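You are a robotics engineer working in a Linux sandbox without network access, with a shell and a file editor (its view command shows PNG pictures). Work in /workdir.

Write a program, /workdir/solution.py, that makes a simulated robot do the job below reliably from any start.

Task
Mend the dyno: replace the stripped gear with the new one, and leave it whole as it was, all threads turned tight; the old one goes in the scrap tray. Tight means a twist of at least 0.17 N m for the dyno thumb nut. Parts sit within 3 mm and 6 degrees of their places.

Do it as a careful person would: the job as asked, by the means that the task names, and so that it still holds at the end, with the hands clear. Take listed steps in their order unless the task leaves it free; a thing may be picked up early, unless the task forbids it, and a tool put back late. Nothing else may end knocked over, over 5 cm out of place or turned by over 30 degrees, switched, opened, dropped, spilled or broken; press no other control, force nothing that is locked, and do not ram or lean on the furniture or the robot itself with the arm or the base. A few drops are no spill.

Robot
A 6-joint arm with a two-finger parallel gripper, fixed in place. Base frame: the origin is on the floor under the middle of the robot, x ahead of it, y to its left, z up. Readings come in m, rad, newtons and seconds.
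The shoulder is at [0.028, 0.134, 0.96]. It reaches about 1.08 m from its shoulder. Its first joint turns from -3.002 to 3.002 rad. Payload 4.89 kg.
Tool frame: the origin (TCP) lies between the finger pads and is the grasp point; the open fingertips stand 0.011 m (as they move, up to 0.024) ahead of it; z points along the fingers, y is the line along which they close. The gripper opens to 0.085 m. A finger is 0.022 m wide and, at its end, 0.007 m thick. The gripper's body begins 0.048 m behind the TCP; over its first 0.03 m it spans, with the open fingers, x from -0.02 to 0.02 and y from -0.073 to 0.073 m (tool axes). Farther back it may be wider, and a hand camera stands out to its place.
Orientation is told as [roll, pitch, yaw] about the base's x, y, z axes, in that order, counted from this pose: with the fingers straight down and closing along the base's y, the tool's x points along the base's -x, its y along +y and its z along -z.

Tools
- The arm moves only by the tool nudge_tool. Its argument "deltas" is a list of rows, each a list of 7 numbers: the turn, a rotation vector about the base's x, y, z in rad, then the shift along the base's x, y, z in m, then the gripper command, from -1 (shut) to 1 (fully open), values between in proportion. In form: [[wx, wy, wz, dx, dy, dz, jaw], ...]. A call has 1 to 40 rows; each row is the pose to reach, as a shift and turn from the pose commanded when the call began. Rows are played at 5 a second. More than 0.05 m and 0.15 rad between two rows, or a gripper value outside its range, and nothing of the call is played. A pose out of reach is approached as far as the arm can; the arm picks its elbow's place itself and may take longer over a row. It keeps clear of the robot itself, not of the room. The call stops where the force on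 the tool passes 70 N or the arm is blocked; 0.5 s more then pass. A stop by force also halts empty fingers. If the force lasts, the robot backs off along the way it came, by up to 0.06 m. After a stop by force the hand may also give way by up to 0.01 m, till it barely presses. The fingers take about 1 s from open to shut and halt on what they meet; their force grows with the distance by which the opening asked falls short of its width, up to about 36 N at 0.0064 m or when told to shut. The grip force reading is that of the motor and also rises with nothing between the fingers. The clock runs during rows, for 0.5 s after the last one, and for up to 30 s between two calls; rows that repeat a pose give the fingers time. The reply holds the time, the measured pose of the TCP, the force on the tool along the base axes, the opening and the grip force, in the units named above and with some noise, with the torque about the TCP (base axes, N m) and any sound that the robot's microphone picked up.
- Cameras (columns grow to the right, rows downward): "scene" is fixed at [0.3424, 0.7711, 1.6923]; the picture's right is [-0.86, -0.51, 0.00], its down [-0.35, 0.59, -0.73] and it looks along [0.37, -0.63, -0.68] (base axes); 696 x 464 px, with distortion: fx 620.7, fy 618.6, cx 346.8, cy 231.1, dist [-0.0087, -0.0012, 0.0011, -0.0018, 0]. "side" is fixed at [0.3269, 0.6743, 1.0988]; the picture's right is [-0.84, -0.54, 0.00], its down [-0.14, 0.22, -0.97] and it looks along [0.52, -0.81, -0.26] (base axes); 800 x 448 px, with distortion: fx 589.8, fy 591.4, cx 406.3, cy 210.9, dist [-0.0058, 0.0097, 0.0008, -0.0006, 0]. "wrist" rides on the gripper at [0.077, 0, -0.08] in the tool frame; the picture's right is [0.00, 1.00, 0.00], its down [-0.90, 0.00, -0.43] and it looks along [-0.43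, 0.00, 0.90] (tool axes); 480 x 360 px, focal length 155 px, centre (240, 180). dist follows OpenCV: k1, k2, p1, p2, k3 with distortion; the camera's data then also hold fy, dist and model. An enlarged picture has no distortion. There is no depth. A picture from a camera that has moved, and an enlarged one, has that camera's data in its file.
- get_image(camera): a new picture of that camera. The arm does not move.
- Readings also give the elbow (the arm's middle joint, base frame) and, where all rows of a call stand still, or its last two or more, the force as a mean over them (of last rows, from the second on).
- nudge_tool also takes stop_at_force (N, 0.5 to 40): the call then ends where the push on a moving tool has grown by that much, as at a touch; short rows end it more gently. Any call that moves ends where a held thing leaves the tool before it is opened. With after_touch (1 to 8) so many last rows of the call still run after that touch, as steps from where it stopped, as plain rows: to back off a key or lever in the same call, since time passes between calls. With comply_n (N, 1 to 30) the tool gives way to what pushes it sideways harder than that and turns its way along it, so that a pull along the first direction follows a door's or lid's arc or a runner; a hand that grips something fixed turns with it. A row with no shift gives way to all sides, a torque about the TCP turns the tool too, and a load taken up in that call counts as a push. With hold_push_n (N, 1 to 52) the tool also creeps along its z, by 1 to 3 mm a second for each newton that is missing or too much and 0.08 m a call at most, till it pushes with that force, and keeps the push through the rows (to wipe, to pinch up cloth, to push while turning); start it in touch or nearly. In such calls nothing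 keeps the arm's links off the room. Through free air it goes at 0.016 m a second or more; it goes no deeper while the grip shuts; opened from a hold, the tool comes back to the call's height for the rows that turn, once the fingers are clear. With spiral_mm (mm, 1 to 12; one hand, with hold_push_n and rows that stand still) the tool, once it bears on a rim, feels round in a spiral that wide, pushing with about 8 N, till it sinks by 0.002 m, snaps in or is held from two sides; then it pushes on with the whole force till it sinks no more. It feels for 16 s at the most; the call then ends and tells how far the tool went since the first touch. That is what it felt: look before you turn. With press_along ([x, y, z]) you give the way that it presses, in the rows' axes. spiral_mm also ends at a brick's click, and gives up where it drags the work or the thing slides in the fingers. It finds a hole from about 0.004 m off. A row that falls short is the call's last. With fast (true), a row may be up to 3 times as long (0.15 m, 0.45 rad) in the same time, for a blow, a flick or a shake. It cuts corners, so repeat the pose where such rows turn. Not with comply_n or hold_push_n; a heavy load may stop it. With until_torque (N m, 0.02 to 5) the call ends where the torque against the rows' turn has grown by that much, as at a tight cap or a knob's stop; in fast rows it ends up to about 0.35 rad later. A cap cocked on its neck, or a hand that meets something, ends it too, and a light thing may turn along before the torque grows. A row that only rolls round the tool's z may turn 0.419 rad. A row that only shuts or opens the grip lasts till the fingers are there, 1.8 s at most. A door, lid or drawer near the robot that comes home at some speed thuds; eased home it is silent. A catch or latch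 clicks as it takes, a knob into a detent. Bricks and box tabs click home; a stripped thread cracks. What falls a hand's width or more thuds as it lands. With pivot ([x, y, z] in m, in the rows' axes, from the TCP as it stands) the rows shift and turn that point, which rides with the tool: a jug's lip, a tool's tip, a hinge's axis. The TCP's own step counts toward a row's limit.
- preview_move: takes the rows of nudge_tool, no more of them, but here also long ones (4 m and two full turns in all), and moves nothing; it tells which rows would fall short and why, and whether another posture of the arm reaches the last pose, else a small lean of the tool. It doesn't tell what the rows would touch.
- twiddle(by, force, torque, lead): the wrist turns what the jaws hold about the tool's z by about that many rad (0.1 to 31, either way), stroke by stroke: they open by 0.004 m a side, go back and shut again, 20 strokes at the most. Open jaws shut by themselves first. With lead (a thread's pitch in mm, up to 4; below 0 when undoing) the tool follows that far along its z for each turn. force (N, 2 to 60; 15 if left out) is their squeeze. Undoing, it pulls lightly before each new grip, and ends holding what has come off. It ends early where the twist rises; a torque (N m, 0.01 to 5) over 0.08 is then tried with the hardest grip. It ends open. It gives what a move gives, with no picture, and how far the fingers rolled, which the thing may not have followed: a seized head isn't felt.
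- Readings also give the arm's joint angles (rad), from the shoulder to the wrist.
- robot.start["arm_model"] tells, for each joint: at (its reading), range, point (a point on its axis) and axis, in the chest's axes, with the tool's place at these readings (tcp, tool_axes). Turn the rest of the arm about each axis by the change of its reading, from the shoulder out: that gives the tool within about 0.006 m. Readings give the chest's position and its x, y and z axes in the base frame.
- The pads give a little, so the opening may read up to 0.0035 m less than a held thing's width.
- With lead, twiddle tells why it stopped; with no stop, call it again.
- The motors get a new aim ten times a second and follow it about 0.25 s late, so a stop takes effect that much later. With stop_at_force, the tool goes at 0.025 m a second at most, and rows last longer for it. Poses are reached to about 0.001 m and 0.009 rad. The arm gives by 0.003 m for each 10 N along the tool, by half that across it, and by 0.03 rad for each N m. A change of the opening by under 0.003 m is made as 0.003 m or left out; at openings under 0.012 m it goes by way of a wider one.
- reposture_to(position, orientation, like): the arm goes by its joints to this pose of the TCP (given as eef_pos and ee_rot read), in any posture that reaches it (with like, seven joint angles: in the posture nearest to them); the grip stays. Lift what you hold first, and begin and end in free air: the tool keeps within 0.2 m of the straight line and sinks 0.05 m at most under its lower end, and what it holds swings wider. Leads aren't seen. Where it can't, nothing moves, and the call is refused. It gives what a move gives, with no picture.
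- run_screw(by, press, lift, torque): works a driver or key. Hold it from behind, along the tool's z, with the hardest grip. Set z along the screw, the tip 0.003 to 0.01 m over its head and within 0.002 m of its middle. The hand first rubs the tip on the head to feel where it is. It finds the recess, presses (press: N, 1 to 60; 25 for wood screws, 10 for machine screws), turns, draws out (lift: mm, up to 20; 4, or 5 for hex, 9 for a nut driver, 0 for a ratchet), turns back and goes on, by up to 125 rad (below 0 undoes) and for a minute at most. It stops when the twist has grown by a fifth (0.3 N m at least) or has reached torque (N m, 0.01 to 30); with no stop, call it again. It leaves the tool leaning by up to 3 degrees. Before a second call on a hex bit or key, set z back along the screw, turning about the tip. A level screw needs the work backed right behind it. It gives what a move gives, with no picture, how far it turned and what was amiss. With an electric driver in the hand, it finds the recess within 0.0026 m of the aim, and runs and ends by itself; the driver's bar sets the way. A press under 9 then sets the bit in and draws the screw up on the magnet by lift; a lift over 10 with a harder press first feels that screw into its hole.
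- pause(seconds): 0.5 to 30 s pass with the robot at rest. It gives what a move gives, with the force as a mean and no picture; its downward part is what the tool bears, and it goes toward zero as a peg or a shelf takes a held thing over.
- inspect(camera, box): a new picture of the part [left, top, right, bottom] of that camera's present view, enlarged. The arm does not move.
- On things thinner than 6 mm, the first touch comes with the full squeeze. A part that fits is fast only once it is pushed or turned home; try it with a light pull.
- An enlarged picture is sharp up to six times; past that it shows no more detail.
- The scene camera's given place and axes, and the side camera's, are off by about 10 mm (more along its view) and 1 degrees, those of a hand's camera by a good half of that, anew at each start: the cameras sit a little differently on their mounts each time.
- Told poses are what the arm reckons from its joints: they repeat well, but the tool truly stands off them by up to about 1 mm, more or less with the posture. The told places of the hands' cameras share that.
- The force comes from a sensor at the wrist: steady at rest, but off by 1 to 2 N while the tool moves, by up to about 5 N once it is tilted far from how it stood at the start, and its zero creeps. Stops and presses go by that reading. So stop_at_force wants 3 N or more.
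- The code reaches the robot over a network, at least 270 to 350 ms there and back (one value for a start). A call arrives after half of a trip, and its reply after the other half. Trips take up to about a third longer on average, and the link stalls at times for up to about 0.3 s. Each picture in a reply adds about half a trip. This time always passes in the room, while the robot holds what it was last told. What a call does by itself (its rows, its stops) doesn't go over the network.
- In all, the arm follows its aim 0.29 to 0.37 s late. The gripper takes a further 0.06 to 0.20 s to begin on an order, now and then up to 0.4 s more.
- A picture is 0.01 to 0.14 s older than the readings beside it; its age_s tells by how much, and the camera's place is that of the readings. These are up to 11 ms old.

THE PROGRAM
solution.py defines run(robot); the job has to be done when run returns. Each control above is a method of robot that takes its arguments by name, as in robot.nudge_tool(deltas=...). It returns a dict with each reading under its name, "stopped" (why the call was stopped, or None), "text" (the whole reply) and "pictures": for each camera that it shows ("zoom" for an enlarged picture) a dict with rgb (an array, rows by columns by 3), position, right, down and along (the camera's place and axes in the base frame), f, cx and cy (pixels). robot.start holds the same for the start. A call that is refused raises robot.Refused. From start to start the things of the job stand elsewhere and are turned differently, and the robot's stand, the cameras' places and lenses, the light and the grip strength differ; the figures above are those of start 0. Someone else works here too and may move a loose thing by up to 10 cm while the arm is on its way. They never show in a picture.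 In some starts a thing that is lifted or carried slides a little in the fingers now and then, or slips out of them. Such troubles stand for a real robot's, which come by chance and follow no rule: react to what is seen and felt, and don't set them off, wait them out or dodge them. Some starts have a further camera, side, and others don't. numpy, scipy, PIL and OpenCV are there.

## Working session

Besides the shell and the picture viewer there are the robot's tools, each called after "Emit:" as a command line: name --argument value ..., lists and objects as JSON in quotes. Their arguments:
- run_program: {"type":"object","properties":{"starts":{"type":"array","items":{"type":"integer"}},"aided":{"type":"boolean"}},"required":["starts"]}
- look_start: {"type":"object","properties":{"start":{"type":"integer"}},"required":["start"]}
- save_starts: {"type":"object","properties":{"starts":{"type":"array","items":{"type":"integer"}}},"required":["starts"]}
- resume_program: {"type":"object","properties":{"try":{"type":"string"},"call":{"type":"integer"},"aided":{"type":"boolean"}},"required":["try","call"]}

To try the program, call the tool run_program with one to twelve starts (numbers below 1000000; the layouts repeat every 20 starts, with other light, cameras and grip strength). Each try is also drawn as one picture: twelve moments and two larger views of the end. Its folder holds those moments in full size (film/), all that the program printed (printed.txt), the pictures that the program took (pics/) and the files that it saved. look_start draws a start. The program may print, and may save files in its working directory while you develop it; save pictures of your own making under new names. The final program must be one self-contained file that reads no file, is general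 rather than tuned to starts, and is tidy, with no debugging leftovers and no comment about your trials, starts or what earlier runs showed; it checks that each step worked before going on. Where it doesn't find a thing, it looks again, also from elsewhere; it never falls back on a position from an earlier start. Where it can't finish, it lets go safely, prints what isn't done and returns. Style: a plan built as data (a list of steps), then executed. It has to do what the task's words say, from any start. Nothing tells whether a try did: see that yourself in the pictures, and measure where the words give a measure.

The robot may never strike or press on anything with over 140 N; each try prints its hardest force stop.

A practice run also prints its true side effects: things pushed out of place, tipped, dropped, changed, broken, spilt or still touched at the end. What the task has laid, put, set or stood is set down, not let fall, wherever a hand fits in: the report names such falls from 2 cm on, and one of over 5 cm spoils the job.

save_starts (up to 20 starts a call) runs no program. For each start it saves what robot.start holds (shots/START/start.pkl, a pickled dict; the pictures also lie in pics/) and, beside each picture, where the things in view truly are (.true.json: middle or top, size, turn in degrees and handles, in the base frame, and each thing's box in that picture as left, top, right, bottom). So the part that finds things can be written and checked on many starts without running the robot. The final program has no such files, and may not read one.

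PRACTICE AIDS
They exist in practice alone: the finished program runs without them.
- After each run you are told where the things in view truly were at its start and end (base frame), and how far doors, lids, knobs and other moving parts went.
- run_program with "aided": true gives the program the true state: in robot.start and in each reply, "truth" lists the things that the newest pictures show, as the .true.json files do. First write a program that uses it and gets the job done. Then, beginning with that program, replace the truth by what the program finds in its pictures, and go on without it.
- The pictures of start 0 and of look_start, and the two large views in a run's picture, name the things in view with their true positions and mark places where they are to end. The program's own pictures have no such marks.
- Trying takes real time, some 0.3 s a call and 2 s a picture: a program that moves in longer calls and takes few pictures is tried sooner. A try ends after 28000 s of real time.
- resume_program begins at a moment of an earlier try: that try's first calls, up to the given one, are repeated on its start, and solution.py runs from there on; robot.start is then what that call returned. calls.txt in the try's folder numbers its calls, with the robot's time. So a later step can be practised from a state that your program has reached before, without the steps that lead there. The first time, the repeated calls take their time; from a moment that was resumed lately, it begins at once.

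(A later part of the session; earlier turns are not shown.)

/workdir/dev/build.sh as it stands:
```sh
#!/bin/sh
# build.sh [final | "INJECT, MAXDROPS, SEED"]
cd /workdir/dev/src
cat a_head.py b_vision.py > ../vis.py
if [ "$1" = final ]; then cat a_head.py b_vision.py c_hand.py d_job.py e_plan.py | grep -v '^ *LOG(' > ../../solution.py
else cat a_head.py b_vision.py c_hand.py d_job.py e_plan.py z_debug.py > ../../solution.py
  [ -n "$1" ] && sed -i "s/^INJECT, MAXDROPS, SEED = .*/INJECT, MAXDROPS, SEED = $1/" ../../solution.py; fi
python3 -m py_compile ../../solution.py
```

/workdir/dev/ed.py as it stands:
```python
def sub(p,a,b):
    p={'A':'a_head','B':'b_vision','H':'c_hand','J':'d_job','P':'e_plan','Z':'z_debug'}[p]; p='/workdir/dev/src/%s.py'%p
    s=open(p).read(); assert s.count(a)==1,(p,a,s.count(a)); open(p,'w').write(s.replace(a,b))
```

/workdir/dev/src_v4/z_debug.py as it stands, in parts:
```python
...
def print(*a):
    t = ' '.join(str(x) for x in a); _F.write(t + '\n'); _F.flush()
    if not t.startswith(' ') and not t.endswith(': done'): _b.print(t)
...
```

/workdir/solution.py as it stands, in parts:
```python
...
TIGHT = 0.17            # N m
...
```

Emit:
run_program --starts '[40,41,42,43,44,45,46,47,48,49,50,51]'

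```text
start 40: the program ran to its end; ended at 1473 s after 304 calls; force stops 0; side effects: none; picture: runs/028_start40/film.png
truly, at the start (base frame, m): new gear middle [0.728, 0.253, 0.749], turned 157.0 degrees; brass flywheel middle [0.815, 0.075, 0.792], turned -90.0 degrees; bearing bridge middle [0.815, 0.095, 0.807], turned -90.0 degrees; dyno thumb nut middle [0.815, 0.16, 0.818], turned -90.0 degrees; dyno thumb nut middle [0.815, 0.03, 0.818], turned -90.0 degrees; stripped gear middle [0.815, 0.109, 0.792], turned -90.0 degrees; scrap tray inside top [0.828, -0.212, 0.744], turned -75.0 degrees
truly, at the end (base frame, m): new gear middle [0.815, 0.109, 0.792], turned 157.0 degrees; brass flywheel middle [0.815, 0.075, 0.792], turned -90.0 degrees; bearing bridge middle [0.816, 0.095, 0.807], turned -90.0 degrees; dyno thumb nut middle [0.815, 0.16, 0.818], turned -115.0 degrees; dyno thumb nut middle [0.815, 0.03, 0.818], turned -116.0 degrees; stripped gear middle [0.829, -0.211, 0.753], turned -90.0 degrees; scrap tray inside top [0.828, -0.212, 0.744], turned -75.0 degrees; dyno leaflet middle [0.992, 0.038, 0.883], turned -89.0 degrees; scrap tray middle [0.828, -0.212, 0.754], turned -75.0 degrees
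find the dyno: done
feel the table's height: done
measure the dyno: done
find the scrap tray: done
find the new gear: done
take off the first nut: done
take off the second nut: done
take off the bridge: done
take off the flywheel: done
put the stripped gear in the scrap tray: done
fit the new gear: done
fit the flywheel: done
fit the bridge: done
put on the first nut: done
tighten the first nut: done
put on the second nut: done
tighten the second nut: done
take the hand away: done
The dyno is mended.

start 41: the program ran to its end; ended at 1490 s after 311 calls; force stops 0; side effects: none; picture: runs/028_start41/film.png
truly, at the start (base frame, m): new gear middle [0.588, 0.292, 0.749], turned -166.0 degrees; brass flywheel middle [0.715, 0.075, 0.792], turned -90.0 degrees; bearing bridge middle [0.715, 0.095, 0.807], turned -90.0 degrees; dyno thumb nut middle [0.715, 0.16, 0.818], turned -90.0 degrees; dyno thumb nut middle [0.715, 0.03, 0.818], turned -90.0 degrees; stripped gear middle [0.715, 0.109, 0.792], turned -90.0 degrees; scrap tray inside top [0.666, -0.158, 0.744], turned -86.0 degrees
truly, at the end (base frame, m): new gear middle [0.715, 0.109, 0.792], turned -166.0 degrees; brass flywheel middle [0.715, 0.075, 0.792], turned -90.0 degrees; bearing bridge middle [0.715, 0.095, 0.807], turned -90.0 degrees; dyno thumb nut middle [0.715, 0.16, 0.818], turned -113.0 degrees; dyno thumb nut middle [0.715, 0.03, 0.818], turned -120.0 degrees; stripped gear middle [0.667, -0.158, 0.753], turned -90.0 degrees; scrap tray inside top [0.666, -0.158, 0.744], turned -86.0 degrees; dyno leaflet middle [0.886, 0.107, 0.883], turned -91.0 degrees; scrap tray middle [0.666, -0.158, 0.754], turned -86.0 degrees
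find the dyno: done
feel the table's height: done
measure the dyno: done
find the scrap tray: done
find the new gear: done
take off the first nut: done
take off the second nut: done
take off the bridge: done
take off the flywheel: done
put the stripped gear in the scrap tray: done
fit the new gear: done
fit the flywheel: done
fit the bridge: done
put on the first nut: done
tighten the first nut: done
put on the second nut: done
tighten the second nut: done
take the hand away: done
The dyno is mended.

start 42: the program ran to its end; ended at 1517 s after 315 calls; force stops 0; side effects: none; picture: runs/028_start42/film.png
truly, at the start (base frame, m): new gear middle [0.805, 0.364, 0.749], turned 130.0 degrees; brass flywheel middle [0.815, 0.175, 0.792], turned -90.0 degrees; bearing bridge middle [0.815, 0.195, 0.807], turned -90.0 degrees; dyno thumb nut middle [0.815, 0.26, 0.818], turned -90.0 degrees; dyno thumb nut middle [0.815, 0.13, 0.818], turned -90.0 degrees; stripped gear middle [0.815, 0.209, 0.792], turned -90.0 degrees; scrap tray inside top [0.762, -0.013, 0.744], turned -127.0 degrees
truly, at the end (base frame, m): new gear middle [0.815, 0.209, 0.792], turned 131.0 degrees; brass flywheel middle [0.815, 0.175, 0.792], turned -90.0 degrees; bearing bridge middle [0.815, 0.195, 0.807], turned -90.0 degrees; dyno thumb nut middle [0.815, 0.26, 0.818], turned -118.0 degrees; dyno thumb nut middle [0.815, 0.13, 0.818], turned -121.0 degrees; stripped gear middle [0.762, -0.014, 0.753], turned -90.0 degrees; scrap tray inside top [0.762, -0.013, 0.744], turned -127.0 degrees; dyno leaflet middle [0.959, 0.214, 0.883], turned -95.0 degrees; scrap tray middle [0.762, -0.013, 0.754], turned -127.0 degrees
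find the dyno: done
feel the table's height: done
measure the dyno: done
find the scrap tray: done
find the new gear: done
take off the first nut: done
take off the second nut: done
take off the bridge: done
take off the flywheel: done
put the stripped gear in the scrap tray: done
fit the new gear: done
fit the flywheel: done
fit the bridge: done
put on the first nut: done
tighten the first nut: done
put on the second nut: done
tighten the second nut: done
take the hand away: done
The dyno is mended.

start 43: the program ran to its end; ended at 1522 s after 329 calls; force stops 0; side effects: none; picture: runs/028_start43/film.png
truly, at the start (base frame, m): new gear middle [0.7, 0.233, 0.749], turned -178.0 degrees; brass flywheel middle [0.815, 0.125, 0.792], turned -90.0 degrees; bearing bridge middle [0.815, 0.145, 0.807], turned -90.0 degrees; dyno thumb nut middle [0.815, 0.21, 0.818], turned -90.0 degrees; dyno thumb nut middle [0.815, 0.08, 0.818], turned -90.0 degrees; stripped gear middle [0.815, 0.159, 0.792], turned -90.0 degrees; scrap tray inside top [0.777, -0.055, 0.744], turned -130.0 degrees; scrap tray middle [0.777, -0.055, 0.754], turned -130.0 degrees
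truly, at the end (base frame, m): new gear middle [0.815, 0.159, 0.792], turned -180.0 degrees; brass flywheel middle [0.815, 0.125, 0.792], turned -90.0 degrees; bearing bridge middle [0.815, 0.145, 0.807], turned -90.0 degrees; dyno thumb nut middle [0.815, 0.21, 0.818], turned -121.0 degrees; dyno thumb nut middle [0.815, 0.08, 0.818], turned -118.0 degrees; stripped gear middle [0.777, -0.056, 0.753], turned -90.0 degrees; scrap tray inside top [0.777, -0.055, 0.744], turned -130.0 degrees; scrap tray middle [0.777, -0.055, 0.754], turned -130.0 degrees; dyno leaflet middle [1.008, 0.088, 0.883], turned -89.0 degrees
find the dyno: done
feel the table's height: done
measure the dyno: done
find the scrap tray: done
find the new gear: done
take off the first nut: done
take off the second nut: done
take off the bridge: done
take off the flywheel: done
put the stripped gear in the scrap tray: done
fit the new gear: done
fit the flywheel: done
fit the bridge: it slipped out of the fingers
fit the bridge: done
put on the first nut: done
tighten the first nut: done
put on the second nut: done
tighten the second nut: done
take the hand away: done
The dyno is mended.

start 44: the program ran to its end; ended at 1563 s after 324 calls; force stops 0; side effects: none; picture: runs/028_start44/film.png
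truly, at the start (base frame, m): new gear middle [0.554, 0.294, 0.749], turned 145.0 degrees; brass flywheel middle [0.715, 0.075, 0.792], turned -90.0 degrees; bearing bridge middle [0.715, 0.095, 0.807], turned -90.0 degrees; dyno thumb nut middle [0.715, 0.16, 0.818], turned -90.0 degrees; dyno thumb nut middle [0.715, 0.03, 0.818], turned -90.0 degrees; stripped gear middle [0.715, 0.109, 0.792], turned -90.0 degrees; scrap tray inside top [0.696, -0.226, 0.744], turned -94.0 degrees
truly, at the end (base frame, m): new gear middle [0.715, 0.109, 0.792], turned 145.0 degrees; brass flywheel middle [0.715, 0.075, 0.792], turned -90.0 degrees; bearing bridge middle [0.715, 0.095, 0.807], turned -90.0 degrees; dyno thumb nut middle [0.715, 0.16, 0.818], turned -117.0 degrees; dyno thumb nut middle [0.715, 0.03, 0.818], turned -118.0 degrees; stripped gear middle [0.697, -0.227, 0.753], turned -90.0 degrees; scrap tray inside top [0.696, -0.226, 0.744], turned -94.0 degrees; dyno leaflet middle [0.88, 0.096, 0.883], turned -96.0 degrees; scrap tray middle [0.696, -0.226, 0.754], turned -94.0 degrees
find the dyno: done
feel the table's height: done
measure the dyno: done
find the scrap tray: done
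find the new gear: done
take off the first nut: done
take off the second nut: done
take off the bridge: done
take off the flywheel: done
put the stripped gear in the scrap tray: done
fit the new gear: done
fit the flywheel: it slipped out of the fingers
fit the flywheel: done
fit the bridge: done
put on the first nut: done
tighten the first nut: done
put on the second nut: done
tighten the second nut: done
take the hand away: done
The dyno is mended.

start 45: the program ran to its end; ended at 1533 s after 304 calls; force stops 0; side effects: none; picture: runs/028_start45/film.png
truly, at the start (base frame, m): new gear middle [0.732, 0.17, 0.749], turned 151.0 degrees; brass flywheel middle [0.765, -0.025, 0.792], turned -90.0 degrees; bearing bridge middle [0.765, -0.005, 0.807], turned -90.0 degrees; dyno thumb nut middle [0.765, 0.06, 0.818], turned -90.0 degrees; dyno thumb nut middle [0.765, -0.07, 0.818], turned -90.0 degrees; stripped gear middle [0.765, 0.009, 0.792], turned -90.0 degrees; scrap tray inside top [0.697, -0.209, 0.744], turned -94.0 degrees
truly, at the end (base frame, m): new gear middle [0.765, 0.009, 0.792], turned 150.0 degrees; brass flywheel middle [0.765, -0.026, 0.792], turned -90.0 degrees; bearing bridge middle [0.765, -0.006, 0.807], turned -90.0 degrees; dyno thumb nut middle [0.765, 0.06, 0.818], turned -121.0 degrees; dyno thumb nut middle [0.765, -0.07, 0.818], turned -119.0 degrees; stripped gear middle [0.697, -0.209, 0.753], turned -90.0 degrees; scrap tray inside top [0.697, -0.209, 0.744], turned -94.0 degrees; dyno leaflet middle [0.938, -0.04, 0.883], turned -87.0 degrees; scrap tray middle [0.697, -0.209, 0.754], turned -94.0 degrees
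find the dyno: done
feel the table's height: done
measure the dyno: done
find the scrap tray: done
find the new gear: done
take off the first nut: done
take off the second nut: done
take off the bridge: done
take off the flywheel: done
put the stripped gear in the scrap tray: done
fit the new gear: done
fit the flywheel: done
fit the bridge: done
put on the first nut: done
tighten the first nut: done
put on the second nut: done
tighten the second nut: done
take the hand away: done
The dyno is mended.

start 46: the program ran to its end; ended at 1539 s after 322 calls; force stops 0; side effects: none; picture: runs/028_start46/film.png
truly, at the start (base frame, m): new gear middle [0.756, 0.211, 0.749], turned -87.0 degrees; brass flywheel middle [0.765, 0.025, 0.792], turned -90.0 degrees; bearing bridge middle [0.765, 0.045, 0.807], turned -90.0 degrees; dyno thumb nut middle [0.765, 0.11, 0.818], turned -90.0 degrees; dyno thumb nut middle [0.765, -0.02, 0.818], turned -90.0 degrees; stripped gear middle [0.765, 0.059, 0.792], turned -90.0 degrees; scrap tray inside top [0.687, -0.23, 0.744], turned -108.0 degrees
truly, at the end (base frame, m): new gear middle [0.765, 0.059, 0.792], turned -87.0 degrees; brass flywheel middle [0.765, 0.025, 0.792], turned -90.0 degrees; bearing bridge middle [0.765, 0.045, 0.807], turned -90.0 degrees; dyno thumb nut middle [0.765, 0.11, 0.818], turned -121.0 degrees; dyno thumb nut middle [0.765, -0.02, 0.818], turned -118.0 degrees; stripped gear middle [0.688, -0.23, 0.753], turned -90.0 degrees; scrap tray inside top [0.687, -0.23, 0.744], turned -108.0 degrees; dyno leaflet middle [0.922, 0.049, 0.883], turned -92.0 degrees; scrap tray middle [0.687, -0.23, 0.754], turned -108.0 degrees
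find the dyno: done
feel the table's height: done
measure the dyno: done
find the scrap tray: done
find the new gear: done
take off the first nut: done
take off the second nut: done
take off the bridge: done
take off the flywheel: done
put the stripped gear in the scrap tray: done
fit the new gear: done
fit the flywheel: done
fit the bridge: done
put on the first nut: the fingers missed it
put on the first nut: done
tighten the first nut: done
put on the second nut: done
tighten the second nut: done
take the hand away: done
The dyno is mended.

start 47: the program ran to its end; ended at 1552 s after 322 calls; force stops 0; side effects: none; picture: runs/028_start47/film.png
truly, at the start (base frame, m): new gear middle [0.814, -0.032, 0.749], turned 155.0 degrees; brass flywheel middle [0.815, 0.075, 0.792], turned -90.0 degrees; bearing bridge middle [0.815, 0.095, 0.807], turned -90.0 degrees; dyno thumb nut middle [0.815, 0.16, 0.818], turned -90.0 degrees; dyno thumb nut middle [0.815, 0.03, 0.818], turned -90.0 degrees; stripped gear middle [0.815, 0.109, 0.792], turned -90.0 degrees; scrap tray inside top [0.785, -0.16, 0.744], turned -65.0 degrees
truly, at the end (base frame, m): new gear middle [0.815, 0.109, 0.792], turned -180.0 degrees; brass flywheel middle [0.815, 0.075, 0.792], turned -90.0 degrees; bearing bridge middle [0.815, 0.095, 0.807], turned -90.0 degrees; dyno thumb nut middle [0.815, 0.16, 0.818], turned -114.0 degrees; dyno thumb nut middle [0.815, 0.03, 0.818], turned -116.0 degrees; stripped gear middle [0.787, -0.159, 0.753], turned -90.0 degrees; scrap tray inside top [0.785, -0.16, 0.744], turned -65.0 degrees; dyno leaflet middle [0.966, 0.137, 0.883], turned -86.0 degrees; scrap tray middle [0.785, -0.16, 0.754], turned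 -65.0 degrees
find the dyno: done
feel the table's height: done
measure the dyno: done
find the scrap tray: done
find the new gear: done
take off the first nut: done
take off the second nut: done
take off the bridge: done
take off the flywheel: done
put the stripped gear in the scrap tray: done
fit the new gear: done
fit the flywheel: done
fit the bridge: done
put on the first nut: done
tighten the first nut: done
put on the second nut: done
tighten the second nut: done
take the hand away: done
The dyno is mended.

start 48: the program ran to its end; ended at 1505 s after 306 calls; force stops 0; side effects: none; picture: runs/028_start48/film.png
truly, at the start (base frame, m): new gear middle [0.793, 0.306, 0.749], turned 62.0 degrees; brass flywheel middle [0.765, 0.125, 0.792], turned -90.0 degrees; bearing bridge middle [0.765, 0.145, 0.807], turned -90.0 degrees; dyno thumb nut middle [0.765, 0.21, 0.818], turned -90.0 degrees; dyno thumb nut middle [0.765, 0.08, 0.818], turned -90.0 degrees; stripped gear middle [0.765, 0.159, 0.792], turned -90.0 degrees; scrap tray inside top [0.728, -0.194, 0.744], turned -79.0 degrees
truly, at the end (base frame, m): new gear middle [0.765, 0.159, 0.792], turned 62.0 degrees; brass flywheel middle [0.765, 0.125, 0.792], turned -90.0 degrees; bearing bridge middle [0.765, 0.145, 0.807], turned -90.0 degrees; dyno thumb nut middle [0.765, 0.21, 0.818], turned -116.0 degrees; dyno thumb nut middle [0.765, 0.08, 0.818], turned -116.0 degrees; stripped gear middle [0.729, -0.194, 0.753], turned -90.0 degrees; scrap tray inside top [0.728, -0.194, 0.744], turned -79.0 degrees; dyno leaflet middle [0.939, 0.131, 0.883], turned -93.0 degrees; scrap tray middle [0.728, -0.194, 0.754], turned -79.0 degrees
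find the dyno: done
feel the table's height: done
measure the dyno: done
find the scrap tray: done
find the new gear: done
take off the first nut: done
take off the second nut: done
take off the bridge: done
take off the flywheel: done
put the stripped gear in the scrap tray: done
fit the new gear: done
fit the flywheel: done
fit the bridge: done
put on the first nut: done
tighten the first nut: done
put on the second nut: done
tighten the second nut: done
take the hand away: done
The dyno is mended.

start 49: the program ran to its end; ended at 1468 s after 306 calls; force stops 0; side effects: none; picture: runs/028_start49/film.png
truly, at the start (base frame, m): new gear middle [0.76, 0.308, 0.749], turned 71.0 degrees; brass flywheel middle [0.815, 0.075, 0.792], turned -90.0 degrees; bearing bridge middle [0.815, 0.095, 0.807], turned -90.0 degrees; dyno thumb nut middle [0.815, 0.16, 0.818], turned -90.0 degrees; dyno thumb nut middle [0.815, 0.03, 0.818], turned -90.0 degrees; stripped gear middle [0.815, 0.109, 0.792], turned -90.0 degrees; scrap tray inside top [0.929, -0.221, 0.744], turned -115.0 degrees
truly, at the end (base frame, m): new gear middle [0.815, 0.109, 0.792], turned 71.0 degrees; brass flywheel middle [0.815, 0.075, 0.792], turned -90.0 degrees; bearing bridge middle [0.816, 0.095, 0.807], turned -90.0 degrees; dyno thumb nut middle [0.815, 0.16, 0.818], turned -114.0 degrees; dyno thumb nut middle [0.815, 0.03, 0.818], turned -118.0 degrees; stripped gear middle [0.929, -0.219, 0.753], turned -90.0 degrees; scrap tray inside top [0.929, -0.221, 0.744], turned -115.0 degrees; dyno leaflet middle [0.989, 0.103, 0.883], turned -88.0 degrees
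find the dyno: done
feel the table's height: done
measure the dyno: done
find the scrap tray: done
find the new gear: done
take off the first nut: done
take off the second nut: done
take off the bridge: done
take off the flywheel: done
put the stripped gear in the scrap tray: done
fit the new gear: done
fit the flywheel: done
fit the bridge: done
put on the first nut: done
tighten the first nut: done
put on the second nut: done
tighten the second nut: done
take the hand away: done
The dyno is mended.

start 50: the program ran to its end; ended at 1471 s after 307 calls; force stops 0; side effects: none; picture: runs/028_start50/film.png
truly, at the start (base frame, m): new gear middle [0.776, 0.233, 0.749], turned -63.0 degrees; brass flywheel middle [0.765, 0.025, 0.792], turned -90.0 degrees; bearing bridge middle [0.765, 0.045, 0.807], turned -90.0 degrees; dyno thumb nut middle [0.765, 0.11, 0.818], turned -90.0 degrees; dyno thumb nut middle [0.765, -0.02, 0.818], turned -90.0 degrees; stripped gear middle [0.765, 0.059, 0.792], turned -90.0 degrees; scrap tray inside top [0.791, -0.276, 0.744], turned -72.0 degrees
truly, at the end (base frame, m): new gear middle [0.765, 0.059, 0.792], turned -63.0 degrees; brass flywheel middle [0.765, 0.025, 0.792], turned -90.0 degrees; bearing bridge middle [0.765, 0.045, 0.807], turned -90.0 degrees; dyno thumb nut middle [0.765, 0.11, 0.818], turned -118.0 degrees; dyno thumb nut middle [0.765, -0.02, 0.818], turned -117.0 degrees; stripped gear middle [0.792, -0.277, 0.753], turned -90.0 degrees; scrap tray inside top [0.791, -0.276, 0.744], turned -72.0 degrees; dyno leaflet middle [0.916, 0.066, 0.883], turned -91.0 degrees; scrap tray middle [0.791, -0.276, 0.754], turned -72.0 degrees
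find the dyno: done
feel the table's height: done
measure the dyno: done
find the scrap tray: done
find the new gear: done
take off the first nut: done
take off the second nut: done
take off the bridge: done
take off the flywheel: done
put the stripped gear in the scrap tray: done
fit the new gear: done
fit the flywheel: done
fit the bridge: done
put on the first nut: done
tighten the first nut: done
put on the second nut: done
tighten the second nut: done
take the hand away: done
The dyno is mended.

start 51: the program ran to its end; ended at 1514 s after 324 calls; force stops 0; side effects: none; picture: runs/028_start51/film.png
truly, at the start (base frame, m): new gear middle [0.646, 0.258, 0.749], turned 65.0 degrees; brass flywheel middle [0.715, 0.075, 0.792], turned -90.0 degrees; bearing bridge middle [0.715, 0.095, 0.807], turned -90.0 degrees; dyno thumb nut middle [0.715, 0.16, 0.818], turned -90.0 degrees; dyno thumb nut middle [0.715, 0.03, 0.818], turned -90.0 degrees; stripped gear middle [0.715, 0.109, 0.792], turned -90.0 degrees; scrap tray inside top [0.648, -0.205, 0.744], turned -114.0 degrees; scrap tray middle [0.648, -0.205, 0.754], turned -114.0 degrees
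truly, at the end (base frame, m): new gear middle [0.715, 0.109, 0.792], turned 65.0 degrees; brass flywheel middle [0.715, 0.075, 0.792], turned -90.0 degrees; bearing bridge middle [0.715, 0.095, 0.807], turned -90.0 degrees; dyno thumb nut middle [0.715, 0.16, 0.818], turned -117.0 degrees; dyno thumb nut middle [0.715, 0.03, 0.818], turned -116.0 degrees; stripped gear middle [0.649, -0.205, 0.753], turned -90.0 degrees; scrap tray inside top [0.648, -0.205, 0.744], turned -114.0 degrees; dyno leaflet middle [0.893, 0.01, 0.883], turned -86.0 degrees; scrap tray middle [0.648, -0.205, 0.754], turned -114.0 degrees
find the dyno: done
feel the table's height: done
measure the dyno: done
find the scrap tray: done
find the new gear: done
take off the first nut: done
take off the second nut: done
take off the bridge: done
take off the flywheel: done
put the stripped gear in the scrap tray: done
fit the new gear: done
fit the flywheel: done
fit the bridge: done
put on the first nut: done
tighten the first nut: done
put on the second nut: done
tighten the second nut: done
take the hand away: done
The dyno is mended.
```

View /workdir/runs/028_start43/film.png

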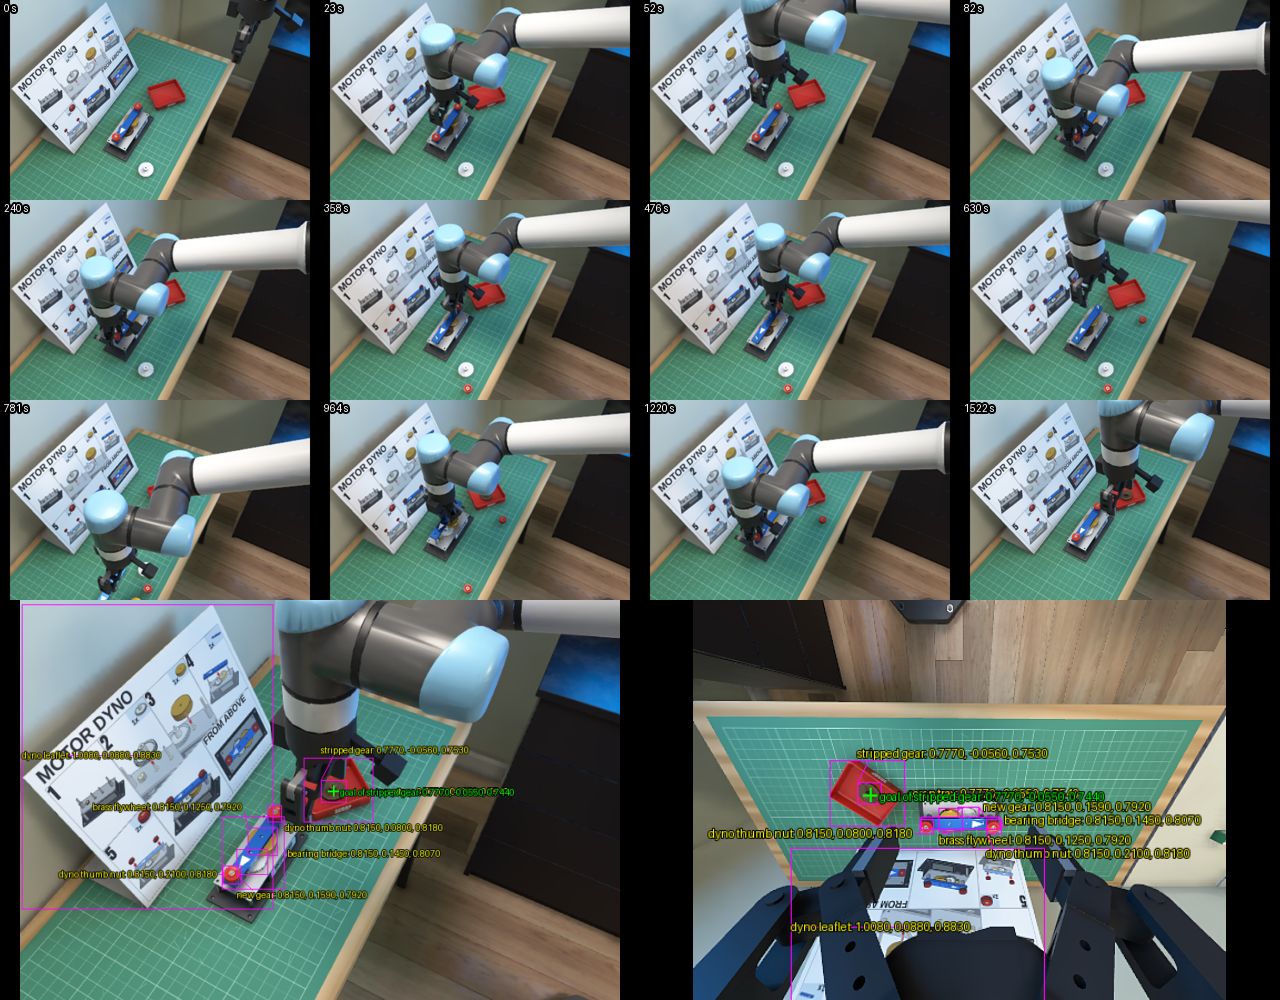

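```bash
cd /workdir; ls runs/028_start46 runs/028_start46/film; tail -32 runs/028_start46/calls.txt | cut -c1-260
```

```text
runs/028_start46:
calls.txt
film
film.png
pics
printed.txt
solution.py

runs/028_start46/film:
00_0s.png
01_19s.png
02_45s.png
03_79s.png
04_206s.png
05_348s.png
06_487s.png
07_643s.png
08_801s.png
09_989s.png
10_1236s.png
11_1539s.png
291 1303.6 s nudge_tool
292 1307.9 s nudge_tool
293 1308.2 s inspect
294 1310.4 s nudge_tool
295 1312.0 s nudge_tool
296 1313.7 s nudge_tool
297 1314.1 s inspect
298 1316.0 s nudge_tool
299 1318.4 s nudge_tool
300 1348.5 s twiddle
301 1349.8 s nudge_tool
302 1380.2 s twiddle
303 1381.6 s nudge_tool
304 1412.2 s twiddle
305 1413.6 s nudge_tool
306 1443.7 s twiddle
307 1445.0 s nudge_tool
308 1475.1 s twiddle
309 1476.5 s nudge_tool
310 1506.6 s twiddle
311 1508.0 s nudge_tool
312 1521.5 s twiddle
313 1523.5 s nudge_tool
314 1525.6 s nudge_tool
315 1527.0 s nudge_tool
316 1528.4 s nudge_tool
317 1529.7 s nudge_tool
318 1531.9 s nudge_tool
319 1533.5 s nudge_tool
320 1535.2 s nudge_tool
321 1535.6 s inspect
322 1538.7 s nudge_tool
```

```bash
cd /workdir/dev; python3 - <<'E'
from ed import sub
sub('J','''        if twist < 1.2 * TIGHT:
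''','''        print(f"the {nut.name} bears a twist of {twist:.2f} N m")
        if twist < 1.2 * TIGHT:
''')
E
cd ..; dev/build.sh final; diff solution.py dev/final_v1.py; cp solution.py dev/final_v2.py
```

```text
1192d1191
<         print(f"the {nut.name} bears a twist of {twist:.2f} N m")
```

Emit:
run_program --starts '[52,53,54,55,56,57,58,59,60,61,62,63]'

```text
start 52: the program ran to its end; ended at 1514 s after 313 calls; force stops 0; side effects: none; picture: runs/029_start52/film.png
truly, at the start (base frame, m): new gear middle [0.636, 0.153, 0.749], turned -49.0 degrees; brass flywheel middle [0.765, 0.125, 0.792], turned -90.0 degrees; bearing bridge middle [0.765, 0.145, 0.807], turned -90.0 degrees; dyno thumb nut middle [0.765, 0.21, 0.818], turned -90.0 degrees; dyno thumb nut middle [0.765, 0.08, 0.818], turned -90.0 degrees; stripped gear middle [0.765, 0.159, 0.792], turned -90.0 degrees; scrap tray inside top [0.844, -0.098, 0.744], turned -88.0 degrees; scrap tray middle [0.844, -0.098, 0.754], turned -88.0 degrees
truly, at the end (base frame, m): new gear middle [0.765, 0.159, 0.792], turned -48.0 degrees; brass flywheel middle [0.765, 0.125, 0.792], turned -90.0 degrees; bearing bridge middle [0.765, 0.145, 0.807], turned -90.0 degrees; dyno thumb nut middle [0.765, 0.21, 0.818], turned -118.0 degrees; dyno thumb nut middle [0.765, 0.08, 0.818], turned -119.0 degrees; stripped gear middle [0.844, -0.098, 0.753], turned -90.0 degrees; scrap tray inside top [0.844, -0.098, 0.744], turned -88.0 degrees; dyno leaflet middle [0.956, 0.201, 0.883], turned -90.0 degrees; scrap tray middle [0.844, -0.098, 0.754], turned -88.0 degrees
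find the dyno: done
feel the table's height: done
measure the dyno: done
find the scrap tray: done
find the new gear: done
take off the first nut: done
take off the second nut: done
take off the bridge: done
take off the flywheel: done
put the stripped gear in the scrap tray: done
fit the new gear: done
fit the flywheel: done
fit the bridge: done
put on the first nut: done
the nut at the arrow's tip bears a twist of 0.33 N m
tighten the first nut: done
put on the second nut: done
the nut at the arrow's tail bears a twist of 0.30 N m
tighten the second nut: done
take the hand away: done
The dyno is mended.

start 53: the program ran to its end; ended at 1518 s after 306 calls; force stops 0; side effects: none; picture: runs/029_start53/film.png
truly, at the start (base frame, m): new gear middle [0.599, 0.125, 0.749], turned 141.0 degrees; brass flywheel middle [0.715, 0.075, 0.792], turned -90.0 degrees; bearing bridge middle [0.715, 0.095, 0.807], turned -90.0 degrees; dyno thumb nut middle [0.715, 0.16, 0.818], turned -90.0 degrees; dyno thumb nut middle [0.715, 0.03, 0.818], turned -90.0 degrees; stripped gear middle [0.715, 0.109, 0.792], turned -90.0 degrees; scrap tray inside top [0.768, -0.23, 0.744], turned -102.0 degrees
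truly, at the end (base frame, m): new gear middle [0.715, 0.109, 0.792], turned 140.0 degrees; brass flywheel middle [0.715, 0.075, 0.792], turned -90.0 degrees; bearing bridge middle [0.714, 0.094, 0.807], turned -90.0 degrees; dyno thumb nut middle [0.715, 0.16, 0.818], turned -117.0 degrees; dyno thumb nut middle [0.715, 0.03, 0.818], turned -119.0 degrees; stripped gear middle [0.768, -0.229, 0.753], turned -90.0 degrees; scrap tray inside top [0.768, -0.23, 0.744], turned -102.0 degrees; dyno leaflet middle [0.894, 0.081, 0.883], turned -88.0 degrees
find the dyno: done
feel the table's height: done
measure the dyno: done
find the scrap tray: done
find the new gear: done
take off the first nut: done
take off the second nut: done
take off the bridge: done
take off the flywheel: done
put the stripped gear in the scrap tray: done
fit the new gear: done
fit the flywheel: done
fit the bridge: done
put on the first nut: done
the nut at the arrow's tip bears a twist of 0.29 N m
tighten the first nut: done
put on the second nut: done
the nut at the arrow's tail bears a twist of 0.28 N m
tighten the second nut: done
take the hand away: done
The dyno is mended.

start 54: the program ran to its end; ended at 1523 s after 306 calls; force stops 0; side effects: none; picture: runs/029_start54/film.png
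truly, at the start (base frame, m): new gear middle [0.809, 0.308, 0.749], turned 83.0 degrees; brass flywheel middle [0.765, 0.075, 0.792], turned -90.0 degrees; bearing bridge middle [0.765, 0.095, 0.807], turned -90.0 degrees; dyno thumb nut middle [0.765, 0.16, 0.818], turned -90.0 degrees; dyno thumb nut middle [0.765, 0.03, 0.818], turned -90.0 degrees; stripped gear middle [0.765, 0.109, 0.792], turned -90.0 degrees; scrap tray inside top [0.686, -0.091, 0.744], turned -88.0 degrees; scrap tray middle [0.686, -0.091, 0.754], turned -88.0 degrees; dyno leaflet middle [0.954, 0.128, 0.883], turned -91.0 degrees
truly, at the end (base frame, m): new gear middle [0.765, 0.109, 0.792], turned 87.0 degrees; brass flywheel middle [0.765, 0.075, 0.792], turned -90.0 degrees; bearing bridge middle [0.765, 0.095, 0.807], turned -90.0 degrees; dyno thumb nut middle [0.765, 0.16, 0.818], turned -116.0 degrees; dyno thumb nut middle [0.765, 0.03, 0.818], turned -118.0 degrees; stripped gear middle [0.687, -0.091, 0.753], turned -90.0 degrees; scrap tray inside top [0.686, -0.091, 0.744], turned -88.0 degrees; scrap tray middle [0.686, -0.091, 0.754], turned -88.0 degrees; dyno leaflet middle [0.954, 0.128, 0.883], turned -91.0 degrees
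find the dyno: done
feel the table's height: done
measure the dyno: done
find the scrap tray: done
find the new gear: done
take off the first nut: done
take off the second nut: done
take off the bridge: done
take off the flywheel: done
put the stripped gear in the scrap tray: done
fit the new gear: done
fit the flywheel: done
fit the bridge: done
put on the first nut: done
the nut at the arrow's tip bears a twist of 0.31 N m
tighten the first nut: done
put on the second nut: done
the nut at the arrow's tail bears a twist of 0.32 N m
tighten the second nut: done
take the hand away: done
The dyno is mended.

start 55: the program ran to its end; ended at 1579 s after 323 calls; force stops 0; side effects: none; picture: runs/029_start55/film.png
truly, at the start (base frame, m): new gear middle [0.627, 0.347, 0.749], turned 49.0 degrees; brass flywheel middle [0.765, 0.175, 0.792], turned -90.0 degrees; bearing bridge middle [0.765, 0.195, 0.807], turned -90.0 degrees; dyno thumb nut middle [0.765, 0.26, 0.818], turned -90.0 degrees; dyno thumb nut middle [0.765, 0.13, 0.818], turned -90.0 degrees; stripped gear middle [0.765, 0.209, 0.792], turned -90.0 degrees; scrap tray inside top [0.71, -0.124, 0.744], turned -62.0 degrees; scrap tray middle [0.71, -0.124, 0.754], turned -62.0 degrees
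truly, at the end (base frame, m): new gear middle [0.765, 0.209, 0.792], turned 48.0 degrees; brass flywheel middle [0.765, 0.175, 0.792], turned -90.0 degrees; bearing bridge middle [0.764, 0.195, 0.807], turned -90.0 degrees; dyno thumb nut middle [0.765, 0.26, 0.818], turned -118.0 degrees; dyno thumb nut middle [0.765, 0.13, 0.818], turned -117.0 degrees; stripped gear middle [0.711, -0.123, 0.753], turned -90.0 degrees; scrap tray inside top [0.71, -0.124, 0.744], turned -62.0 degrees; dyno leaflet middle [0.907, 0.253, 0.883], turned -86.0 degrees; scrap tray middle [0.71, -0.124, 0.754], turned -62.0 degrees
find the dyno: done
feel the table's height: done
measure the dyno: done
find the scrap tray: done
find the new gear: done
take off the first nut: done
take off the second nut: done
take off the bridge: done
take off the flywheel: done
put the stripped gear in the scrap tray: done
fit the new gear: done
fit the flywheel: done
fit the bridge: the fingers missed it
fit the bridge: done
put on the first nut: done
the nut at the arrow's tip bears a twist of 0.29 N m
tighten the first nut: done
put on the second nut: done
the nut at the arrow's tail bears a twist of 0.29 N m
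tighten the second nut: done
take the hand away: done
The dyno is mended.

start 56: the program ran to its end; ended at 1508 s after 333 calls; force stops 0; side effects: none; picture: runs/029_start56/film.png
truly, at the start (base frame, m): new gear middle [0.702, 0.207, 0.749], turned 91.0 degrees; brass flywheel middle [0.765, 0.025, 0.792], turned -90.0 degrees; bearing bridge middle [0.765, 0.045, 0.807], turned -90.0 degrees; dyno thumb nut middle [0.765, 0.11, 0.818], turned -90.0 degrees; dyno thumb nut middle [0.765, -0.02, 0.818], turned -90.0 degrees; stripped gear middle [0.765, 0.059, 0.792], turned -90.0 degrees; scrap tray inside top [0.663, -0.159, 0.744], turned -117.0 degrees; scrap tray middle [0.663, -0.159, 0.754], turned -117.0 degrees; dyno leaflet middle [0.958, -0.039, 0.883], turned -90.0 degrees
truly, at the end (base frame, m): new gear middle [0.765, 0.059, 0.792], turned 91.0 degrees; brass flywheel middle [0.765, 0.025, 0.792], turned -90.0 degrees; bearing bridge middle [0.764, 0.045, 0.807], turned -90.0 degrees; dyno thumb nut middle [0.765, 0.11, 0.818], turned -118.0 degrees; dyno thumb nut middle [0.765, -0.02, 0.818], turned -116.0 degrees; stripped gear middle [0.664, -0.159, 0.753], turned -90.0 degrees; scrap tray inside top [0.663, -0.159, 0.744], turned -117.0 degrees; scrap tray middle [0.663, -0.159, 0.754], turned -117.0 degrees; dyno leaflet middle [0.958, -0.039, 0.883], turned -90.0 degrees
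find the dyno: done
feel the table's height: done
measure the dyno: done
find the scrap tray: done
find the new gear: done
take off the first nut: it slipped out of the fingers
take off the first nut: done
take off the second nut: done
take off the bridge: done
take off the flywheel: done
put the stripped gear in the scrap tray: done
fit the new gear: done
fit the flywheel: done
fit the bridge: done
put on the first nut: done
the nut at the arrow's tip bears a twist of 0.35 N m
tighten the first nut: done
put on the second nut: done
the nut at the arrow's tail bears a twist of 0.34 N m
tighten the second nut: done
take the hand away: done
The dyno is mended.

start 57: the program ran to its end; ended at 1579 s after 353 calls; force stops 0; side effects: none; picture: runs/029_start57/film.png
truly, at the start (base frame, m): new gear middle [0.707, 0.378, 0.749], turned 13.0 degrees; brass flywheel middle [0.665, 0.175, 0.792], turned -90.0 degrees; bearing bridge middle [0.665, 0.195, 0.807], turned -90.0 degrees; dyno thumb nut middle [0.665, 0.26, 0.818], turned -90.0 degrees; dyno thumb nut middle [0.665, 0.13, 0.818], turned -90.0 degrees; stripped gear middle [0.665, 0.209, 0.792], turned -90.0 degrees; scrap tray inside top [0.684, -0.022, 0.744], turned -57.0 degrees
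truly, at the end (base frame, m): new gear middle [0.665, 0.208, 0.792], turned 13.0 degrees; brass flywheel middle [0.665, 0.175, 0.792], turned -90.0 degrees; bearing bridge middle [0.665, 0.195, 0.807], turned -90.0 degrees; dyno thumb nut middle [0.665, 0.26, 0.818], turned -117.0 degrees; dyno thumb nut middle [0.665, 0.13, 0.818], turned -118.0 degrees; stripped gear middle [0.685, -0.021, 0.753], turned -90.0 degrees; scrap tray inside top [0.684, -0.022, 0.744], turned -57.0 degrees; dyno leaflet middle [0.861, 0.19, 0.883], turned -90.0 degrees; scrap tray middle [0.684, -0.022, 0.754], turned -57.0 degrees
find the dyno: done
feel the table's height: done
measure the dyno: done
find the scrap tray: done
find the new gear: done
take off the first nut: done
take off the second nut: it slipped out of the fingers
take off the second nut: it slipped out of the fingers
take off the second nut: done
take off the bridge: done
take off the flywheel: done
put the stripped gear in the scrap tray: done
fit the new gear: done
fit the flywheel: done
fit the bridge: done
put on the first nut: done
the nut at the arrow's tip bears a twist of 0.31 N m
tighten the first nut: done
put on the second nut: done
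the nut at the arrow's tail bears a twist of 0.29 N m
tighten the second nut: done
take the hand away: done
The dyno is mended.

start 58: the program ran to its end; ended at 1557 s after 328 calls; force stops 0; side effects: none; picture: runs/029_start58/film.png
truly, at the start (base frame, m): new gear middle [0.821, 0.235, 0.749], turned -6.0 degrees; brass flywheel middle [0.815, -0.025, 0.792], turned -90.0 degrees; bearing bridge middle [0.815, -0.005, 0.807], turned -90.0 degrees; dyno thumb nut middle [0.815, 0.06, 0.818], turned -90.0 degrees; dyno thumb nut middle [0.815, -0.07, 0.818], turned -90.0 degrees; stripped gear middle [0.815, 0.009, 0.792], turned -90.0 degrees; scrap tray inside top [0.809, -0.318, 0.744], turned -128.0 degrees; scrap tray middle [0.809, -0.318, 0.754], turned -128.0 degrees
truly, at the end (base frame, m): new gear middle [0.815, 0.009, 0.792], turned -5.0 degrees; brass flywheel middle [0.815, -0.025, 0.792], turned -90.0 degrees; bearing bridge middle [0.815, -0.005, 0.807], turned -90.0 degrees; dyno thumb nut middle [0.815, 0.06, 0.818], turned -117.0 degrees; dyno thumb nut middle [0.815, -0.07, 0.818], turned -116.0 degrees; stripped gear middle [0.81, -0.317, 0.753], turned -90.0 degrees; scrap tray inside top [0.81, -0.318, 0.744], turned -128.0 degrees; dyno leaflet middle [1.012, 0.01, 0.883], turned -89.0 degrees; scrap tray middle [0.81, -0.318, 0.754], turned -128.0 degrees
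find the dyno: done
feel the table's height: done
measure the dyno: done
find the scrap tray: done
find the new gear: done
take off the first nut: done
take off the second nut: done
take off the bridge: it slipped out of the fingers
take off the bridge: done
take off the flywheel: done
put the stripped gear in the scrap tray: done
fit the new gear: done
fit the flywheel: done
fit the bridge: done
put on the first nut: done
the nut at the arrow's tip bears a twist of 0.29 N m
tighten the first nut: done
put on the second nut: done
the nut at the arrow's tail bears a twist of 0.30 N m
tighten the second nut: done
take the hand away: done
The dyno is mended.

start 59: the program ran to its end; ended at 1423 s after 306 calls; force stops 0; side effects: none; picture: runs/029_start59/film.png
truly, at the start (base frame, m): new gear middle [0.667, 0.3, 0.749], turned 10.0 degrees; brass flywheel middle [0.665, 0.125, 0.792], turned -90.0 degrees; bearing bridge middle [0.665, 0.145, 0.807], turned -90.0 degrees; dyno thumb nut middle [0.665, 0.21, 0.818], turned -90.0 degrees; dyno thumb nut middle [0.665, 0.08, 0.818], turned -90.0 degrees; stripped gear middle [0.665, 0.159, 0.792], turned -90.0 degrees; scrap tray inside top [0.613, -0.048, 0.744], turned -131.0 degrees
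truly, at the end (base frame, m): new gear middle [0.665, 0.159, 0.792], turned 10.0 degrees; brass flywheel middle [0.665, 0.125, 0.792], turned -90.0 degrees; bearing bridge middle [0.666, 0.144, 0.807], turned -90.0 degrees; dyno thumb nut middle [0.665, 0.21, 0.818], turned -118.0 degrees; dyno thumb nut middle [0.665, 0.08, 0.818], turned -119.0 degrees; stripped gear middle [0.613, -0.048, 0.753], turned -90.0 degrees; scrap tray inside top [0.613, -0.048, 0.744], turned -131.0 degrees; dyno leaflet middle [0.822, 0.182, 0.883], turned -85.0 degrees; scrap tray middle [0.613, -0.048, 0.754], turned -131.0 degrees
find the dyno: done
feel the table's height: done
measure the dyno: done
find the scrap tray: done
find the new gear: done
take off the first nut: done
take off the second nut: done
take off the bridge: done
take off the flywheel: done
put the stripped gear in the scrap tray: done
fit the new gear: done
fit the flywheel: done
fit the bridge: done
put on the first nut: done
the nut at the arrow's tip bears a twist of 0.31 N m
tighten the first nut: done
put on the second nut: done
the nut at the arrow's tail bears a twist of 0.31 N m
tighten the second nut: done
take the hand away: done
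The dyno is mended.

start 60: the program ran to its end; ended at 1550 s after 315 calls; force stops 0; side effects: none; picture: runs/029_start60/film.png
truly, at the start (base frame, m): new gear middle [0.727, 0.253, 0.749], turned 157.0 degrees; brass flywheel middle [0.815, 0.075, 0.792], turned -90.0 degrees; bearing bridge middle [0.815, 0.095, 0.807], turned -90.0 degrees; dyno thumb nut middle [0.815, 0.16, 0.818], turned -90.0 degrees; dyno thumb nut middle [0.815, 0.03, 0.818], turned -90.0 degrees; stripped gear middle [0.815, 0.109, 0.792], turned -90.0 degrees; scrap tray inside top [0.828, -0.211, 0.744], turned -75.0 degrees
truly, at the end (base frame, m): new gear middle [0.815, 0.109, 0.792], turned 157.0 degrees; brass flywheel middle [0.815, 0.075, 0.792], turned -90.0 degrees; bearing bridge middle [0.815, 0.095, 0.807], turned -90.0 degrees; dyno thumb nut middle [0.815, 0.16, 0.818], turned -116.0 degrees; dyno thumb nut middle [0.815, 0.03, 0.818], turned -121.0 degrees; stripped gear middle [0.829, -0.21, 0.753], turned -90.0 degrees; scrap tray inside top [0.828, -0.211, 0.744], turned -75.0 degrees; dyno leaflet middle [0.992, 0.038, 0.883], turned -88.0 degrees; scrap tray middle [0.828, -0.211, 0.754], turned -75.0 degrees
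find the dyno: done
feel the table's height: done
measure the dyno: done
find the scrap tray: done
find the new gear: done
take off the first nut: done
take off the second nut: done
take off the bridge: done
take off the flywheel: done
put the stripped gear in the scrap tray: done
fit the new gear: done
fit the flywheel: done
fit the bridge: done
put on the first nut: done
the nut at the arrow's tip bears a twist of 0.28 N m
tighten the first nut: done
put on the second nut: done
the nut at the arrow's tail bears a twist of 0.29 N m
tighten the second nut: done
take the hand away: done
The dyno is mended.

start 61: the program ran to its end; ended at 1470 s after 308 calls; force stops 0; side effects: none; picture: runs/029_start61/film.png
truly, at the start (base frame, m): new gear middle [0.588, 0.292, 0.749], turned -166.0 degrees; brass flywheel middle [0.715, 0.075, 0.792], turned -90.0 degrees; bearing bridge middle [0.715, 0.095, 0.807], turned -90.0 degrees; dyno thumb nut middle [0.715, 0.16, 0.818], turned -90.0 degrees; dyno thumb nut middle [0.715, 0.03, 0.818], turned -90.0 degrees; stripped gear middle [0.715, 0.109, 0.792], turned -90.0 degrees; scrap tray inside top [0.666, -0.158, 0.744], turned -86.0 degrees; scrap tray middle [0.666, -0.158, 0.754], turned -86.0 degrees
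truly, at the end (base frame, m): new gear middle [0.715, 0.109, 0.792], turned -166.0 degrees; brass flywheel middle [0.715, 0.075, 0.792], turned -90.0 degrees; bearing bridge middle [0.715, 0.096, 0.807], turned -90.0 degrees; dyno thumb nut middle [0.715, 0.16, 0.818], turned -116.0 degrees; dyno thumb nut middle [0.715, 0.03, 0.818], turned -119.0 degrees; stripped gear middle [0.667, -0.157, 0.753], turned -90.0 degrees; scrap tray inside top [0.666, -0.158, 0.744], turned -86.0 degrees; dyno leaflet middle [0.886, 0.107, 0.883], turned -91.0 degrees; scrap tray middle [0.666, -0.158, 0.754], turned -86.0 degrees
find the dyno: done
feel the table's height: done
measure the dyno: done
find the scrap tray: done
find the new gear: done
take off the first nut: done
take off the second nut: done
take off the bridge: done
take off the flywheel: done
put the stripped gear in the scrap tray: done
fit the new gear: done
fit the flywheel: done
fit the bridge: done
put on the first nut: done
the nut at the arrow's tip bears a twist of 0.30 N m
tighten the first nut: done
put on the second nut: done
the nut at the arrow's tail bears a twist of 0.28 N m
tighten the second nut: done
take the hand away: done
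The dyno is mended.

start 62: the program ran to its end; ended at 1575 s after 353 calls; force stops 0; side effects: none; picture: runs/029_start62/film.png
truly, at the start (base frame, m): new gear middle [0.805, 0.364, 0.749], turned 130.0 degrees; brass flywheel middle [0.815, 0.175, 0.792], turned -90.0 degrees; bearing bridge middle [0.815, 0.195, 0.807], turned -90.0 degrees; dyno thumb nut middle [0.815, 0.26, 0.818], turned -90.0 degrees; dyno thumb nut middle [0.815, 0.13, 0.818], turned -90.0 degrees; stripped gear middle [0.815, 0.209, 0.792], turned -90.0 degrees; scrap tray inside top [0.762, -0.014, 0.744], turned -127.0 degrees
truly, at the end (base frame, m): new gear middle [0.815, 0.209, 0.792], turned 131.0 degrees; brass flywheel middle [0.815, 0.175, 0.792], turned -91.0 degrees; bearing bridge middle [0.815, 0.194, 0.807], turned -90.0 degrees; dyno thumb nut middle [0.815, 0.26, 0.818], turned -123.0 degrees; dyno thumb nut middle [0.815, 0.13, 0.818], turned -116.0 degrees; stripped gear middle [0.763, -0.013, 0.753], turned -90.0 degrees; scrap tray inside top [0.762, -0.014, 0.744], turned -127.0 degrees; dyno leaflet middle [0.959, 0.214, 0.883], turned -95.0 degrees; scrap tray middle [0.762, -0.014, 0.754], turned -127.0 degrees
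find the dyno: done
feel the table's height: done
measure the dyno: done
find the scrap tray: done
find the new gear: done
take off the first nut: done
take off the second nut: done
take off the bridge: done
take off the flywheel: done
put the stripped gear in the scrap tray: done
fit the new gear: done
fit the flywheel: it slipped out of the fingers
fit the flywheel: done
fit the bridge: done
put on the first nut: done
the nut at the arrow's tip bears a twist of 0.29 N m
tighten the first nut: done
put on the second nut: done
the nut at the arrow's tail bears a twist of 0.33 N m
tighten the second nut: done
take the hand away: done
The dyno is mended.

start 63: the program ran to its end; ended at 1506 s after 306 calls; force stops 0; side effects: none; picture: runs/029_start63/film.png
truly, at the start (base frame, m): new gear middle [0.7, 0.233, 0.749], turned -178.0 degrees; brass flywheel middle [0.815, 0.125, 0.792], turned -90.0 degrees; bearing bridge middle [0.815, 0.145, 0.807], turned -90.0 degrees; dyno thumb nut middle [0.815, 0.21, 0.818], turned -90.0 degrees; dyno thumb nut middle [0.815, 0.08, 0.818], turned -90.0 degrees; stripped gear middle [0.815, 0.159, 0.792], turned -90.0 degrees; scrap tray inside top [0.777, -0.055, 0.744], turned -130.0 degrees
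truly, at the end (base frame, m): new gear middle [0.815, 0.159, 0.792], turned -179.0 degrees; brass flywheel middle [0.815, 0.125, 0.792], turned -90.0 degrees; bearing bridge middle [0.814, 0.145, 0.807], turned -90.0 degrees; dyno thumb nut middle [0.815, 0.21, 0.818], turned -119.0 degrees; dyno thumb nut middle [0.815, 0.08, 0.818], turned -117.0 degrees; stripped gear middle [0.778, -0.056, 0.753], turned -90.0 degrees; scrap tray inside top [0.777, -0.055, 0.744], turned -130.0 degrees; scrap tray middle [0.777, -0.055, 0.754], turned -130.0 degrees; dyno leaflet middle [1.008, 0.088, 0.883], turned -89.0 degrees
find the dyno: done
feel the table's height: done
measure the dyno: done
find the scrap tray: done
find the new gear: done
take off the first nut: done
take off the second nut: done
take off the bridge: done
take off the flywheel: done
put the stripped gear in the scrap tray: done
fit the new gear: done
fit the flywheel: done
fit the bridge: done
put on the first nut: done
the nut at the arrow's tip bears a twist of 0.28 N m
tighten the first nut: done
put on the second nut: done
the nut at the arrow's tail bears a twist of 0.30 N m
tighten the second nut: done
take the hand away: done
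The dyno is mended.
```

```bash
cd /workdir; cmp solution.py runs/029_start63/solution.py && echo same; grep -nE "LOG|INJECT|truth|open\(|pickle" solution.py; grep -hE "slipped|missed|Not done" runs/029_start*/printed.txt | sort | uniq -c; grep -ho "twist of [0-9.]*" runs/029_start*/printed.txt | sort | uniq -c
python3 - <<'E'
import glob
from PIL import Image, ImageDraw
W,H=420,330
sheet=Image.new('RGB',(4*W,3*H))
for i,s in enumerate(range(52,64)):
    im=Image.open(sorted(glob.glob(f'runs/029_start{s}/film/*.png'))[-1]).convert('RGB')
    im.thumbnail((W,H)); ImageDraw.Draw(im).text((4,4),str(s),fill='yellow')
    sheet.paste(im,((i%4)*W,(i//4)*H))
sheet.save('dev/ends_029.png')
E
ls runs/029_start57/pics | tail -5
```

```text
same
      1 fit the bridge: the fingers missed it
      1 fit the flywheel: it slipped out of the fingers
      1 take off the bridge: it slipped out of the fingers
      1 take off the first nut: it slipped out of the fingers
      2 take off the second nut: it slipped out of the fingers
      4 twist of 0.28
      7 twist of 0.29
      4 twist of 0.30
      4 twist of 0.31
      1 twist of 0.32
      2 twist of 0.33
      1 twist of 0.34
      1 twist of 0.35
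361_zoom.png
365_zoom.json
365_zoom.png
395_zoom.json
395_zoom.png
```

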